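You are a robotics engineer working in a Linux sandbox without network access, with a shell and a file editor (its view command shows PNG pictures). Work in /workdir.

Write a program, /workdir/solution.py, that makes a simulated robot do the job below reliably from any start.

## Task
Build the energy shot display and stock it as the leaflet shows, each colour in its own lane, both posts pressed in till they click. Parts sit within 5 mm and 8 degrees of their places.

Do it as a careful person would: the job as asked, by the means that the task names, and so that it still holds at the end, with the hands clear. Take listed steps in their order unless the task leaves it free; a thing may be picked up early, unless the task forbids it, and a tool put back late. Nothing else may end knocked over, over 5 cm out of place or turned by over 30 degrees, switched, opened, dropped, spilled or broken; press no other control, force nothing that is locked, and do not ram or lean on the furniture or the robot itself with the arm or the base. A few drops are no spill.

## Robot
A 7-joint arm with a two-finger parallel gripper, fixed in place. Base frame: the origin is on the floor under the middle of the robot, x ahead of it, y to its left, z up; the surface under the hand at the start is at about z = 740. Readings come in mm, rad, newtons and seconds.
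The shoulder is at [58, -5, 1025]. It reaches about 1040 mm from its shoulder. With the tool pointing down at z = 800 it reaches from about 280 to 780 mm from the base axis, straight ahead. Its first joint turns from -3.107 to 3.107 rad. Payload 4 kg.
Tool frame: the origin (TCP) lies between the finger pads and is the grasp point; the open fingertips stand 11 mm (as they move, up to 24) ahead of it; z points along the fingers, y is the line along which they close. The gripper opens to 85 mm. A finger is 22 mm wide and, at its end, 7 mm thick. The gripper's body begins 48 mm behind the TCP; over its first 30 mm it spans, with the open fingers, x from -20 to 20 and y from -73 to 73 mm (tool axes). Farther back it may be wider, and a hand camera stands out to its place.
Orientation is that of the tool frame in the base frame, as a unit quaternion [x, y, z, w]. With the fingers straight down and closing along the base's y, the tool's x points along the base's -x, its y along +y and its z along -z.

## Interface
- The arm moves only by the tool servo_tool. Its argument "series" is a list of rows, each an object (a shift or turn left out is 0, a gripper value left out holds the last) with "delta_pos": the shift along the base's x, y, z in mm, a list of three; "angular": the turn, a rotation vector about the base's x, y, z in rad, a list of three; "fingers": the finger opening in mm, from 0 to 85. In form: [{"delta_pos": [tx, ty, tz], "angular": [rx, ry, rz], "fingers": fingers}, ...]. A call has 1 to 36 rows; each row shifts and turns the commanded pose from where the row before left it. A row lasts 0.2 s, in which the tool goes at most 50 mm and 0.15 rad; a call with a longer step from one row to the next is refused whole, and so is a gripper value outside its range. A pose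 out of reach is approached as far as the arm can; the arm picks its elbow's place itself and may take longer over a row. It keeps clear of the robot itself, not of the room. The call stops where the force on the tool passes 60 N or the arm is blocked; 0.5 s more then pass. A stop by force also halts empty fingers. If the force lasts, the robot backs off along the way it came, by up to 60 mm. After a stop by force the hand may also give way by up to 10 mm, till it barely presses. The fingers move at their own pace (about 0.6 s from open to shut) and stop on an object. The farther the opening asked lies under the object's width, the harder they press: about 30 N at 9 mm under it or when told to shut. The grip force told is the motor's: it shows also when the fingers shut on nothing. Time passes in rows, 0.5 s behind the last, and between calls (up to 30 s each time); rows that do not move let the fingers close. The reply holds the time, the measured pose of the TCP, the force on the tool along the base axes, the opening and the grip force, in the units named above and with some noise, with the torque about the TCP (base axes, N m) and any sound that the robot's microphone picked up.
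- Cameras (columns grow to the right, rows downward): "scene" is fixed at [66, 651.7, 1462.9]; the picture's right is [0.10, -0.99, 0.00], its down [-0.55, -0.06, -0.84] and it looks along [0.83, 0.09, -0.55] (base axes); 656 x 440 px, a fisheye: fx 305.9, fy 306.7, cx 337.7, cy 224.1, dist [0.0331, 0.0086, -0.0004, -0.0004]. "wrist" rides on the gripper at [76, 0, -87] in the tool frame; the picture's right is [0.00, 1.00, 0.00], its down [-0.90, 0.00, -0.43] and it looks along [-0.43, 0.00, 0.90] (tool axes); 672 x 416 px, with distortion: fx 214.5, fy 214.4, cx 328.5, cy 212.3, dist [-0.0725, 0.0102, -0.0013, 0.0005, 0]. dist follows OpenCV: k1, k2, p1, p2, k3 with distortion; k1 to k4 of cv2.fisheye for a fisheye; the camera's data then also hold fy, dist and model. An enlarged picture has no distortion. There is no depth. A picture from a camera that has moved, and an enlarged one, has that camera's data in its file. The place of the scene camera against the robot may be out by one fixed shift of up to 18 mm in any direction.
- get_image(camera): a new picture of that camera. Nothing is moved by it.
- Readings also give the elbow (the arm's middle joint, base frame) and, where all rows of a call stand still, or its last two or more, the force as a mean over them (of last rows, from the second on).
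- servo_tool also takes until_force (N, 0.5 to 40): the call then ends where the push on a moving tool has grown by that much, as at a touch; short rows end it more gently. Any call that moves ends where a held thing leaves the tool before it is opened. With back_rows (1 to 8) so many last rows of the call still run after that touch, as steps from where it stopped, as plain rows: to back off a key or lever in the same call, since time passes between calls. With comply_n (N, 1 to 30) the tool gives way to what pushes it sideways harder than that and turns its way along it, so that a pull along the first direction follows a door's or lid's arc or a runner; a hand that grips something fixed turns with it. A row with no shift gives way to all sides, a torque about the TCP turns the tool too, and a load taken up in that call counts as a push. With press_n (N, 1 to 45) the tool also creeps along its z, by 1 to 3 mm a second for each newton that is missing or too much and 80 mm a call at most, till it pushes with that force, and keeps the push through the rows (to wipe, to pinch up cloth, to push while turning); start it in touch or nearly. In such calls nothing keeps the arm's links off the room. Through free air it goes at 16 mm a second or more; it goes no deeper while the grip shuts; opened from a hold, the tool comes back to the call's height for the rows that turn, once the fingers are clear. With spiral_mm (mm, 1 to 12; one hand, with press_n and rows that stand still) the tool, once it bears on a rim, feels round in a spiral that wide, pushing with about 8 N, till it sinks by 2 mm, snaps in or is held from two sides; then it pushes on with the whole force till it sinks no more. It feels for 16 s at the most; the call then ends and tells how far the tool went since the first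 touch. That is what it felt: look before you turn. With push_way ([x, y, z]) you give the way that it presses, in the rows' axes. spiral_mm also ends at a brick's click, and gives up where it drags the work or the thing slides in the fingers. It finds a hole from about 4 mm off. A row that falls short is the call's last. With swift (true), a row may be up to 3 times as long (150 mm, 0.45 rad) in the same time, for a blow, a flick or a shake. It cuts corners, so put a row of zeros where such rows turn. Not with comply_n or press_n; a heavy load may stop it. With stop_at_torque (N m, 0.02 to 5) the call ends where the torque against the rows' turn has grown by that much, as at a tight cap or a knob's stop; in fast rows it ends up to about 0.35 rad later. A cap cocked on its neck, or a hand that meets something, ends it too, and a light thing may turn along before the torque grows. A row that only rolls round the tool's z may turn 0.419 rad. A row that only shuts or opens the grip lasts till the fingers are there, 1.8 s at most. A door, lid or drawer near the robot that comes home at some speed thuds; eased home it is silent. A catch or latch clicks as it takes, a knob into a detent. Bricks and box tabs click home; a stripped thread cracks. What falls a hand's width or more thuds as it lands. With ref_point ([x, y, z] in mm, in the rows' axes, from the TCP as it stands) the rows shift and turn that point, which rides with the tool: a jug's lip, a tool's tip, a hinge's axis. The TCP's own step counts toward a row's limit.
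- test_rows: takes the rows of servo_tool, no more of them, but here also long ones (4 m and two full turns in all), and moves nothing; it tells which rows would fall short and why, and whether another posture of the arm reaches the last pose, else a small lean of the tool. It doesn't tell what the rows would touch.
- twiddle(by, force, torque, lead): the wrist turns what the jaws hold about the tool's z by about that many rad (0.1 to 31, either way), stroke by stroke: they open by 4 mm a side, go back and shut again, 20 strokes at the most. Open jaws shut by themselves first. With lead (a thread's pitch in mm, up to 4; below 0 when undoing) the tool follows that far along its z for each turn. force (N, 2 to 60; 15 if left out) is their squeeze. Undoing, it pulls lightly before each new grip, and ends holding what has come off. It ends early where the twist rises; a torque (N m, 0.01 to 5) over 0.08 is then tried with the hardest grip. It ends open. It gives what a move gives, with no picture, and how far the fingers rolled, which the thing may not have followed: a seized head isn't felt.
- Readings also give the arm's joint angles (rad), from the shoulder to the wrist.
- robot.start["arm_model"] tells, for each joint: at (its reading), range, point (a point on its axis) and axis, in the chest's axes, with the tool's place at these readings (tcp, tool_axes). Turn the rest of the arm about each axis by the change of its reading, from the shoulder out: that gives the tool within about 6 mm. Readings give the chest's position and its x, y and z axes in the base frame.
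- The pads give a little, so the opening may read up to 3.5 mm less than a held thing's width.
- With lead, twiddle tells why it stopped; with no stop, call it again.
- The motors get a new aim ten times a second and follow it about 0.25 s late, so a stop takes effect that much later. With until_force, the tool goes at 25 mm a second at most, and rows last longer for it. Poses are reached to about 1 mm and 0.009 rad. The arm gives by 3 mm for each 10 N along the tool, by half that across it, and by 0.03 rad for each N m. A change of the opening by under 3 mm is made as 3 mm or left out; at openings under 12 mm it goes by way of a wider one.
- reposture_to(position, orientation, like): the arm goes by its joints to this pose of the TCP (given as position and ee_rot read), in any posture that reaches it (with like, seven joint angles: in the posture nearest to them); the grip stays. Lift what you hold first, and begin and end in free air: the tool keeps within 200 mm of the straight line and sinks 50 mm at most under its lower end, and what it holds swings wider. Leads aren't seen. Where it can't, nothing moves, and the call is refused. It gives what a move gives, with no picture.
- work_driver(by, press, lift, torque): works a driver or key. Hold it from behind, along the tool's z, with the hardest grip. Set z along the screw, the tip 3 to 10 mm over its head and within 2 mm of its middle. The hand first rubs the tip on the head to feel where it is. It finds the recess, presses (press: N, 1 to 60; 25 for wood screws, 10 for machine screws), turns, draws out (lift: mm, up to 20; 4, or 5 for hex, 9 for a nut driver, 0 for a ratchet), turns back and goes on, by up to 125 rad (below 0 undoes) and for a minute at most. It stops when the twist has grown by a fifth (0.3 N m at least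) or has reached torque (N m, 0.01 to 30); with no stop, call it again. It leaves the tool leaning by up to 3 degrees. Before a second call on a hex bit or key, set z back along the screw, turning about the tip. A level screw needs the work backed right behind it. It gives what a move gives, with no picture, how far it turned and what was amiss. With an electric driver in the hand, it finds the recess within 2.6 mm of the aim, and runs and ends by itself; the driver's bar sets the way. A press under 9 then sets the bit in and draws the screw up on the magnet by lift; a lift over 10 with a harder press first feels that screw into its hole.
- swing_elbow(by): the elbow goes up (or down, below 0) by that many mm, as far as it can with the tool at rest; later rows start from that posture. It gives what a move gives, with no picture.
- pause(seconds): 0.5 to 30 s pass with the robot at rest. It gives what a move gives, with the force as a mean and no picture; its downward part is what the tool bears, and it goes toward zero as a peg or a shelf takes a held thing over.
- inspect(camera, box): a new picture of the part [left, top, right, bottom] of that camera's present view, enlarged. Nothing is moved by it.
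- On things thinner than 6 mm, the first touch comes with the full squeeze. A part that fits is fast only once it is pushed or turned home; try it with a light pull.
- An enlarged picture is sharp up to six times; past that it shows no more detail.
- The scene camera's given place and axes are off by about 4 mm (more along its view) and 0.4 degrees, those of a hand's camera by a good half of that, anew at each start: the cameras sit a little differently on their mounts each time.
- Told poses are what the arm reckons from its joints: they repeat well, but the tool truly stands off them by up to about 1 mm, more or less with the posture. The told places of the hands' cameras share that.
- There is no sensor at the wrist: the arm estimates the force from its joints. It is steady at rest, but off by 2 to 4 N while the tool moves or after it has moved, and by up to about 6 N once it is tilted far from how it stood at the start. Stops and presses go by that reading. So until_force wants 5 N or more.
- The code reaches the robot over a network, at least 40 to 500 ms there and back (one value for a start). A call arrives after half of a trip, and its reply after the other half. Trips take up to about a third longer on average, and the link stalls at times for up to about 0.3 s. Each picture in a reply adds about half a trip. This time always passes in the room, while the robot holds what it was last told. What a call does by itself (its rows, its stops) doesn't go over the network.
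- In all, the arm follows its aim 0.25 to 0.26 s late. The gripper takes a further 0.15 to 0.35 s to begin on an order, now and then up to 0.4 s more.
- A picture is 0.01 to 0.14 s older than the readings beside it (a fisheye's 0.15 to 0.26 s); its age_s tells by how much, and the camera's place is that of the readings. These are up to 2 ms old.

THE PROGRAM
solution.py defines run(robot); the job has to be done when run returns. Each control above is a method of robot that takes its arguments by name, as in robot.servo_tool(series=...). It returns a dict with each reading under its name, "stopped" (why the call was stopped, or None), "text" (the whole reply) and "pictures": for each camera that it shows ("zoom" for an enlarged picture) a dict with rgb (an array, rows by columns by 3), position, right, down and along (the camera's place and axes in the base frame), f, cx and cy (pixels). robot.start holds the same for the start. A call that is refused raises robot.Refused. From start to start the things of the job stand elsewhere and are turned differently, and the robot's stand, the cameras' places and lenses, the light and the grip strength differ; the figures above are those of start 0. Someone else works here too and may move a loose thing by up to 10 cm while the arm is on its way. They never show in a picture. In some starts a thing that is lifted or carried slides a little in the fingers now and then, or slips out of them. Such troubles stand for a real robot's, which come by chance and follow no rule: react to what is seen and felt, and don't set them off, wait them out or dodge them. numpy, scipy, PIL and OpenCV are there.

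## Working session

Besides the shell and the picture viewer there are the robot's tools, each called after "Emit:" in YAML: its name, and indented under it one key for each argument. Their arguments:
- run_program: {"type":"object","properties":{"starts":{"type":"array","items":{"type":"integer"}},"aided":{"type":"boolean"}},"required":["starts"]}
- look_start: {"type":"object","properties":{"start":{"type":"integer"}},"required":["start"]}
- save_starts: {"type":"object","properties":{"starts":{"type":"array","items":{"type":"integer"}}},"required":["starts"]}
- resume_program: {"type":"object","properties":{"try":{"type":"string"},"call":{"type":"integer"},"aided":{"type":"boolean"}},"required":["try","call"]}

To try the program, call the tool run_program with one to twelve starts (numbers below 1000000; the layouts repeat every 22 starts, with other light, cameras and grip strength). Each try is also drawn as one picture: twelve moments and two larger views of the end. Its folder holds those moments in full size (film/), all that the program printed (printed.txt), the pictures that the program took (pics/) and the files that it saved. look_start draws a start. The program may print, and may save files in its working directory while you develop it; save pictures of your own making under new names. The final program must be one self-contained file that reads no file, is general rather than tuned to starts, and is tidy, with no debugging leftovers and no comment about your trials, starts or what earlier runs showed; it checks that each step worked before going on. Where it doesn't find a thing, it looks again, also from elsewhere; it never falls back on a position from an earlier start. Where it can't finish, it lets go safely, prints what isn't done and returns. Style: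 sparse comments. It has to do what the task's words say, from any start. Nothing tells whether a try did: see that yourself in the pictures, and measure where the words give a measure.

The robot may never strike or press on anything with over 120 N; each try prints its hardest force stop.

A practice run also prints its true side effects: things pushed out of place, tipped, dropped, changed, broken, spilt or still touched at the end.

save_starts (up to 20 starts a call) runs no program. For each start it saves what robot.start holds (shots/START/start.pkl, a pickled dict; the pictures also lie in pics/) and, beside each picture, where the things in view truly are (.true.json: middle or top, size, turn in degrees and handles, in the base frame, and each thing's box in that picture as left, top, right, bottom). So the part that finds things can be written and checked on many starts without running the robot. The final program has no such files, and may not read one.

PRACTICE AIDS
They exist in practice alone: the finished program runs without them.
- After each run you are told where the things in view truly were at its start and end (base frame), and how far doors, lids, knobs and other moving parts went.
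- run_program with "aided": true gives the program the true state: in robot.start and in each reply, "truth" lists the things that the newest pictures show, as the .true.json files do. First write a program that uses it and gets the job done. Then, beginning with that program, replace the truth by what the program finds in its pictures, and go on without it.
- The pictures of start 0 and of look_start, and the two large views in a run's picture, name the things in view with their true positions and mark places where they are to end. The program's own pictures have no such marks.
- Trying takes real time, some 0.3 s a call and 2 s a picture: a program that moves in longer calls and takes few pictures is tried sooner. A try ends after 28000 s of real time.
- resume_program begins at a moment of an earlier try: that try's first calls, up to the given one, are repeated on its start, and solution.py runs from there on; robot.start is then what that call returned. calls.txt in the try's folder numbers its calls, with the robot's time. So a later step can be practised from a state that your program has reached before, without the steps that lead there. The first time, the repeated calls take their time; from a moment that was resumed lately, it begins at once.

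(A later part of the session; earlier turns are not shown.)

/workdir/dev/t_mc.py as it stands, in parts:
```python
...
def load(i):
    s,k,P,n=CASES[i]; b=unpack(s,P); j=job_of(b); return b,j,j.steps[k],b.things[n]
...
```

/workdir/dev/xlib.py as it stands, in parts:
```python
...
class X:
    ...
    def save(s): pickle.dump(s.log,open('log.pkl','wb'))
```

View /workdir/runs/036_start104/film.png

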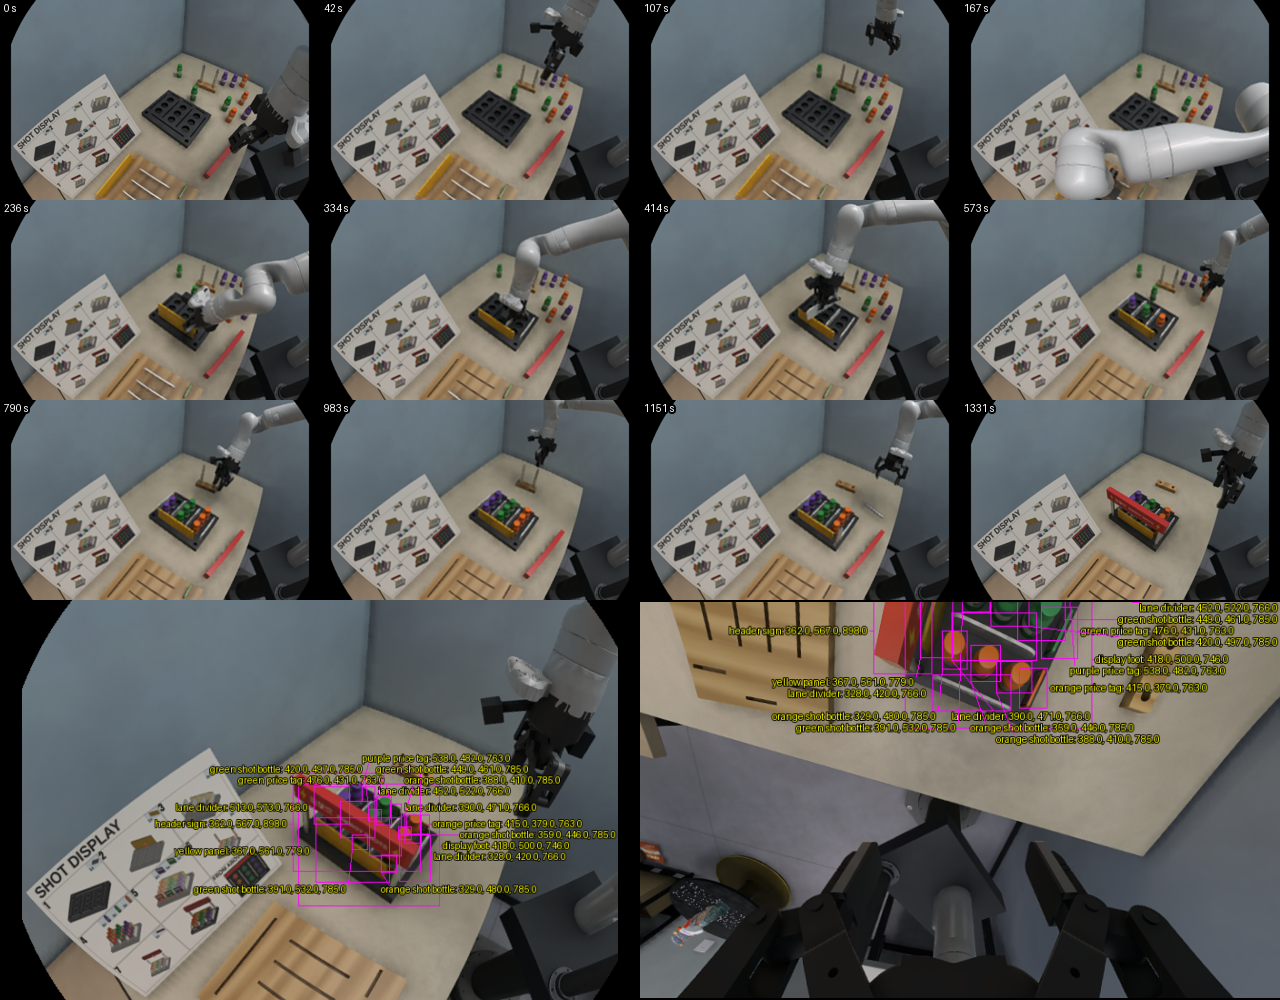

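```bash
cd /workdir && python3 -c "
from PIL import Image, ImageDraw
import glob
ids=[429,432,435,440,449,456,462,491,510]
M=Image.new('RGB',(504*3,312*3))
for i,n in enumerate(ids):
    f=glob.glob(f'runs/036_start104/pics/{n}_*.png')[0]
    im=Image.open(f).convert('RGB').resize((504,312),Image.LANCZOS); ImageDraw.Draw(im).text((5,5),str(n),fill='yellow')
    M.paste(im,(504*(i%3),312*(i//3)))
M.save('v/m.png'); print('ok')"; sed -n '428,460p' runs/036_start104/calls.txt | cut -c1-200 | tr '\n' ';'
```

```text
428 1042.8 s servo_tool;429 1043.2 s get_image;430 1044.5 s servo_tool;431 1049.8 s servo_tool;432 1050.2 s get_image;433 1052.0 s servo_tool;434 1055.9 s servo_tool;435 1056.4 s inspect;436 1059.9 s servo_tool;437 1061.7 s servo_tool;438 1063.4 s servo_tool;439 1065.1 s servo_tool;440 1065.5 s get_image;441 1067.3 s servo_tool;442 1072.5 s servo_tool;443 1072.9 s get_image;444 1074.3 s servo_tool;445 1079.4 s servo_tool;446 1079.7 s get_image;447 1081.0 s servo_tool;448 1086.2 s servo_tool;449 1086.6 s get_image;450 1088.0 s servo_tool;451 1093.1 s servo_tool;452 1094.2 s servo_tool;453 1097.9 s servo_tool;454 1099.7 s servo_tool;455 1104.7 s servo_tool;456 1105.1 s inspect;457 1111.3 s servo_tool;458 1113.2 s servo_tool;459 1114.7 s servo_tool;460 1116.8 s servo_tool;Traceback (most recent call last):
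  File "<string>", line 7, in <module>
    f=glob.glob(f'runs/036_start104/pics/{n}_*.png')[0]
      ~~~~~~~~~~~~~~~~~~~~~~~~~~~~~~~~~~~~~~~~~~~~~~^^^
IndexError: list index out of range
```

View /workdir/v/end_a.png

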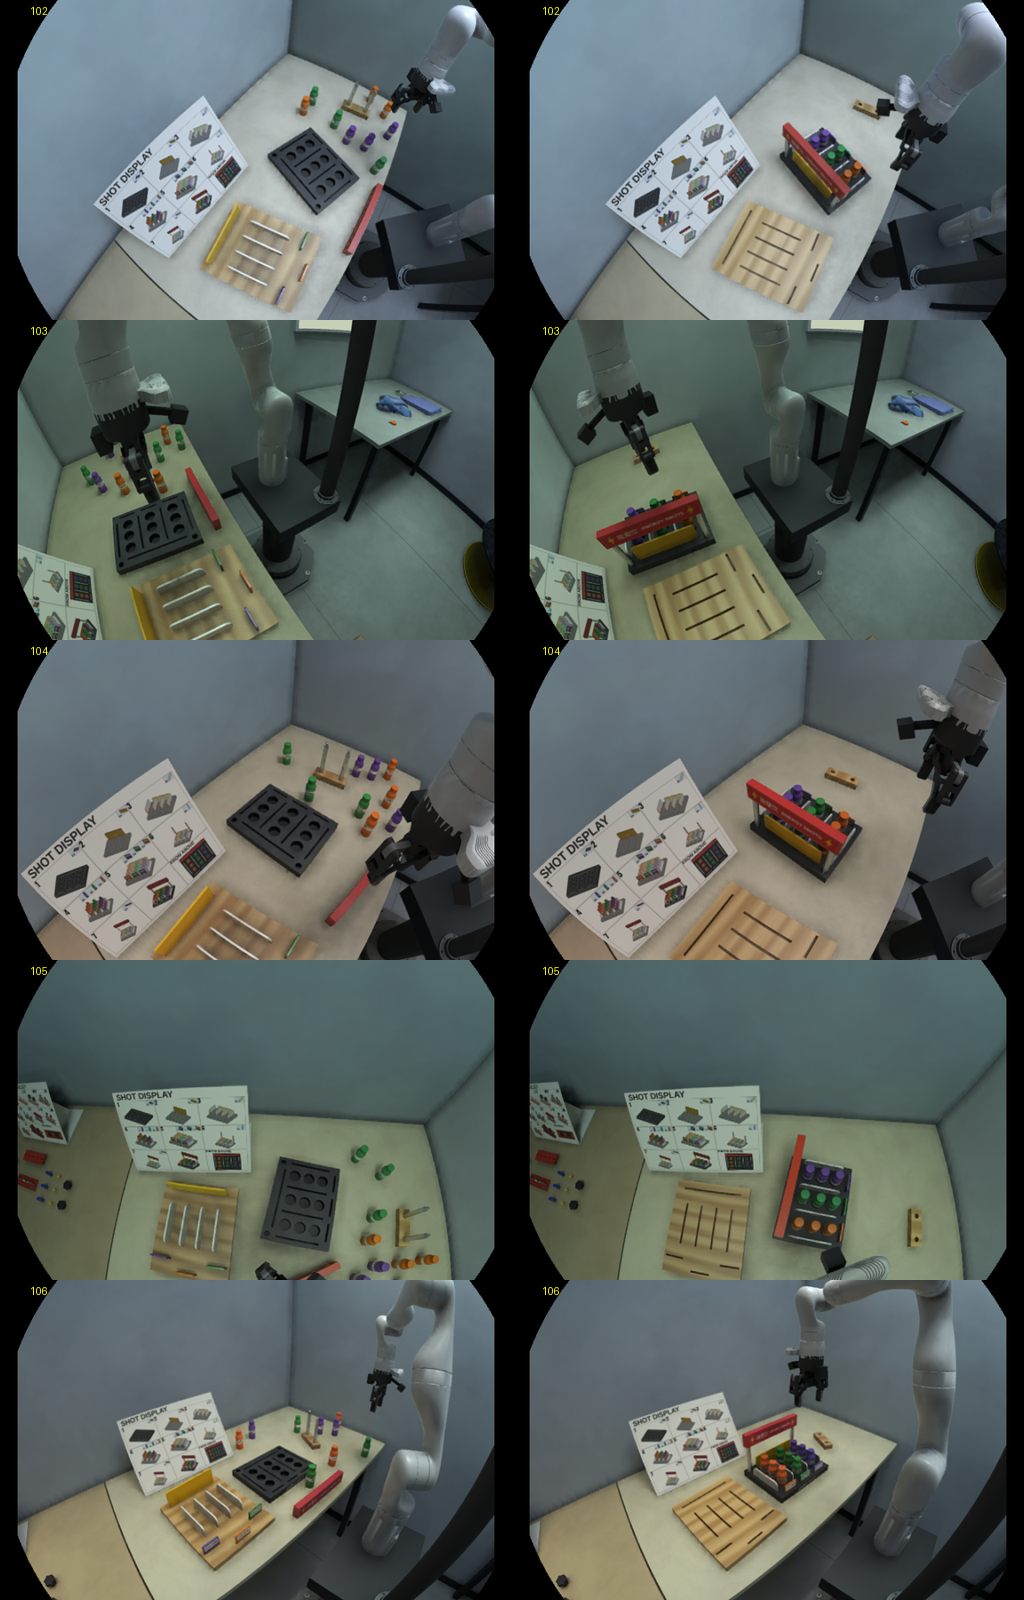

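View /workdir/v/end_b.png

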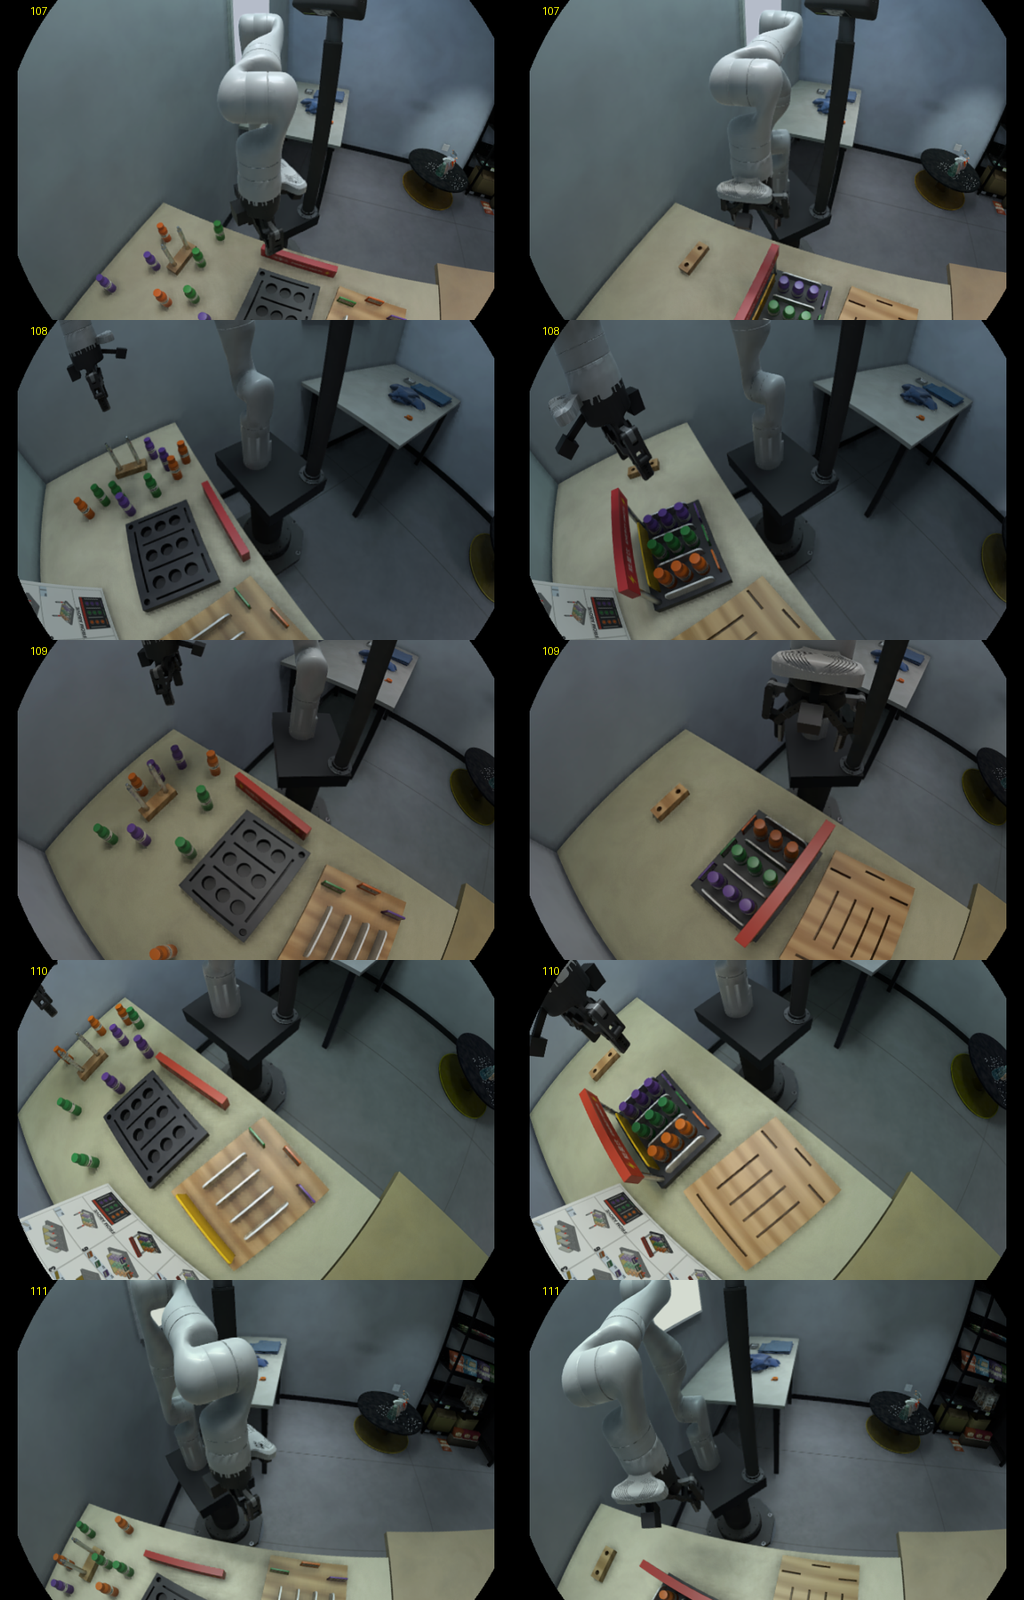

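```bash
cd /workdir && ls runs/036_start104/pics | grep png | tail -40 | tr '\n' ' '; echo; for s in 103 111; do ls runs/036_start$s/pics | grep png | tail -8 | tr '\n' ' '; echo; done
```

```text
397_wrist.png 400_zoom.png 407_wrist.png 415_zoom.png 421_wrist.png 428_wrist.png 431_zoom.png 438_wrist.png 445_wrist.png 448_zoom.png 455_wrist.png 460_wrist.png 463_wrist.png 466_zoom.png 474_wrist.png 480_wrist.png 483_wrist.png 486_zoom.png 491_wrist.png 494_wrist.png 497_wrist.png 500_wrist.png 508_zoom.png 514_wrist.png 517_wrist.png 521_wrist.png 524_zoom.png 528_zoom.png 531_zoom.png 534_wrist.png 544_zoom.png 554_wrist.png 561_wrist.png 564_zoom.png 573_wrist.png 576_wrist.png 581_wrist.png 584_wrist.png 591_wrist.png 598_wrist.png 
408_wrist.png 411_zoom.png 420_wrist.png 423_wrist.png 426_wrist.png 429_wrist.png 437_wrist.png 444_wrist.png 
412_wrist.png 415_zoom.png 426_wrist.png 429_wrist.png 432_wrist.png 436_wrist.png 444_wrist.png 451_wrist.png 
```

```bash
cd /workdir && python3 -c "
from PIL import Image, ImageDraw
import glob, json
ids=[(104,n) for n in (480,483,486,491,500,508,514,576,584)]+[(103,426),(111,429),(111,432)]
M=Image.new('RGB',(504*3,312*4))
for i,(s,n) in enumerate(ids):
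    f=glob.glob(f'runs/036_start{s}/pics/{n}_*.png')[0]
    print(s,n,json.load(open(f.replace('.png','.json')))['position'])
    im=Image.open(f).convert('RGB').resize((504,312),Image.LANCZOS); ImageDraw.Draw(im).text((5,5),f'{s}: {n}',fill='yellow')
    M.paste(im,(504*(i%3),312*(i//3)))
M.save('v/m.png'); print('ok')"
```

```text
104 480 [684.1, 356.7, 999.2]
104 483 [478.7, 680.2, 1058.3]
104 486 [480.5, 680.0, 996.3]
104 491 [479.4, 680.2, 1058.7]
104 500 [333.1, 515.6, 1058.4]
104 508 [498.1, 261.8, 974.8]
104 514 [464.6, 152.6, 1036.4]
104 576 [467.5, 568.9, 1036.2]
104 584 [152.2, 452.9, 920.3]
103 426 [461.3, 101.1, 1041.1]
111 429 [467.3, 581.5, 1039.3]
111 432 [458.8, 435.4, 1040.4]
ok
```

View /workdir/v/m.png

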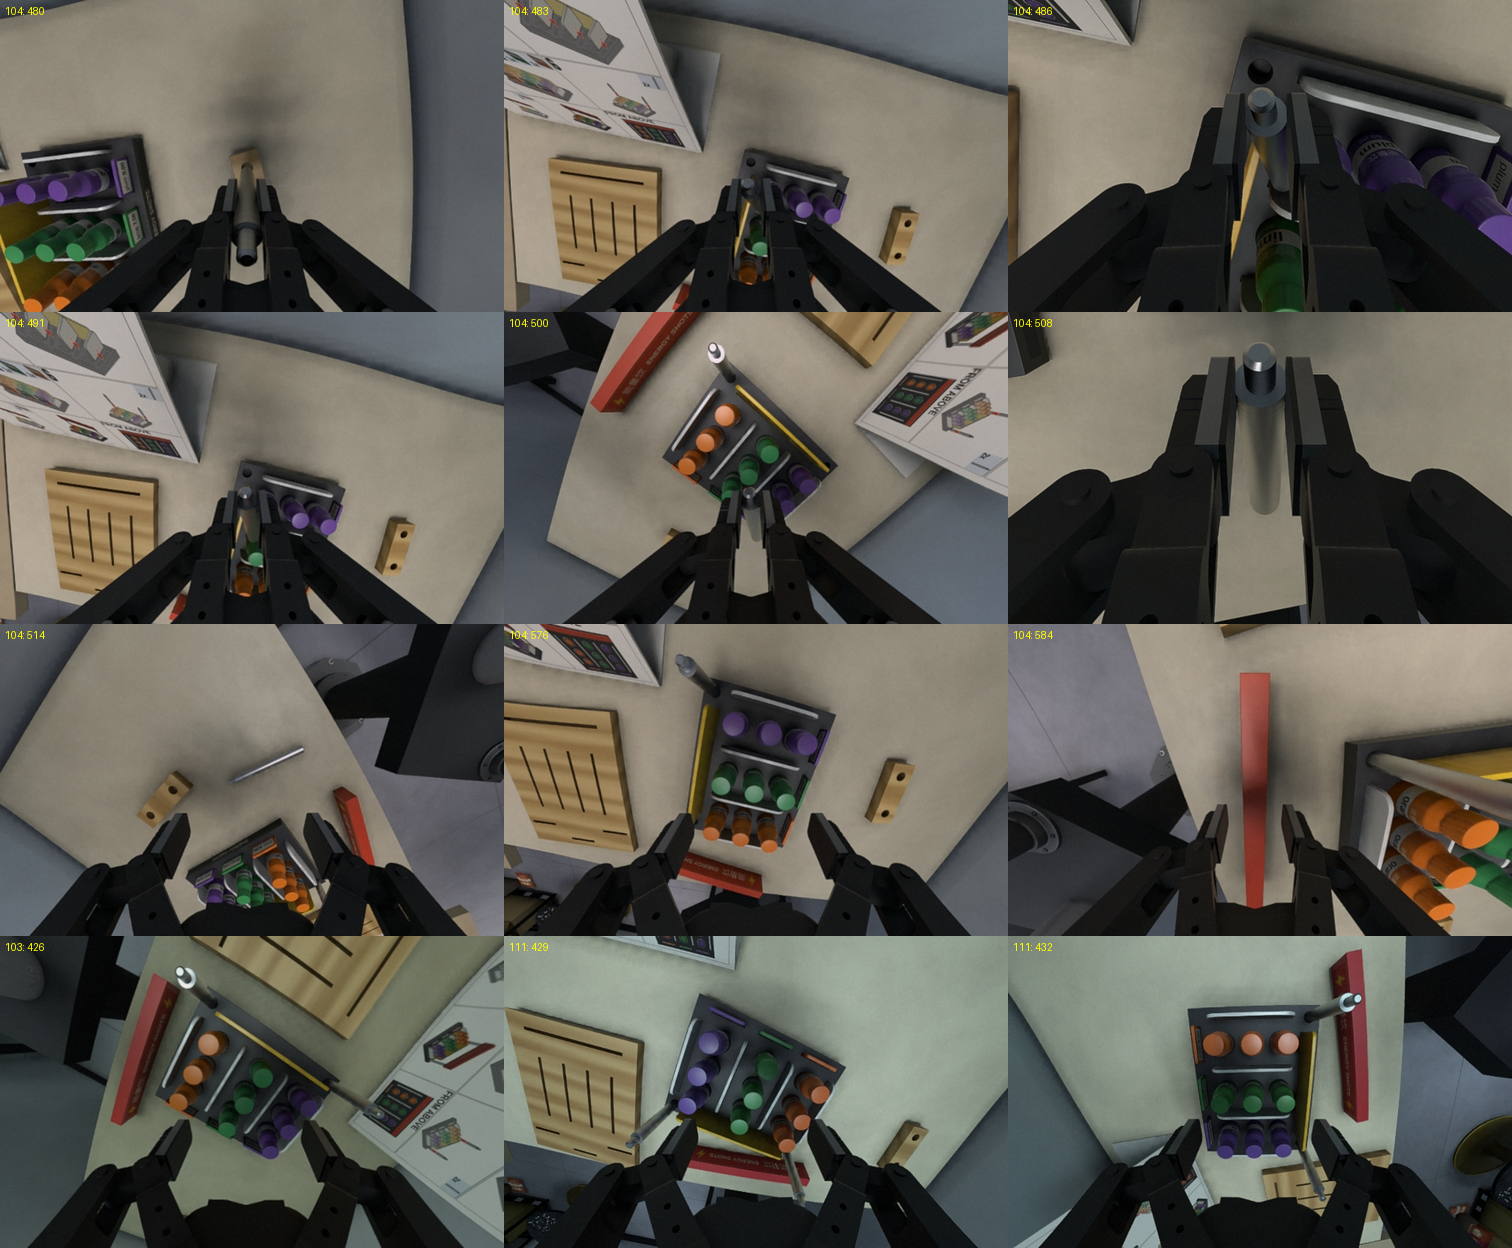

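```bash
cd /workdir && cmp solution.py runs/036_start111/solution.py && echo same && grep -c "" solution.py && grep -nE "pickle|open\(|truth|start [0-9]|runs/" solution.py
```

```text
same
1778
```

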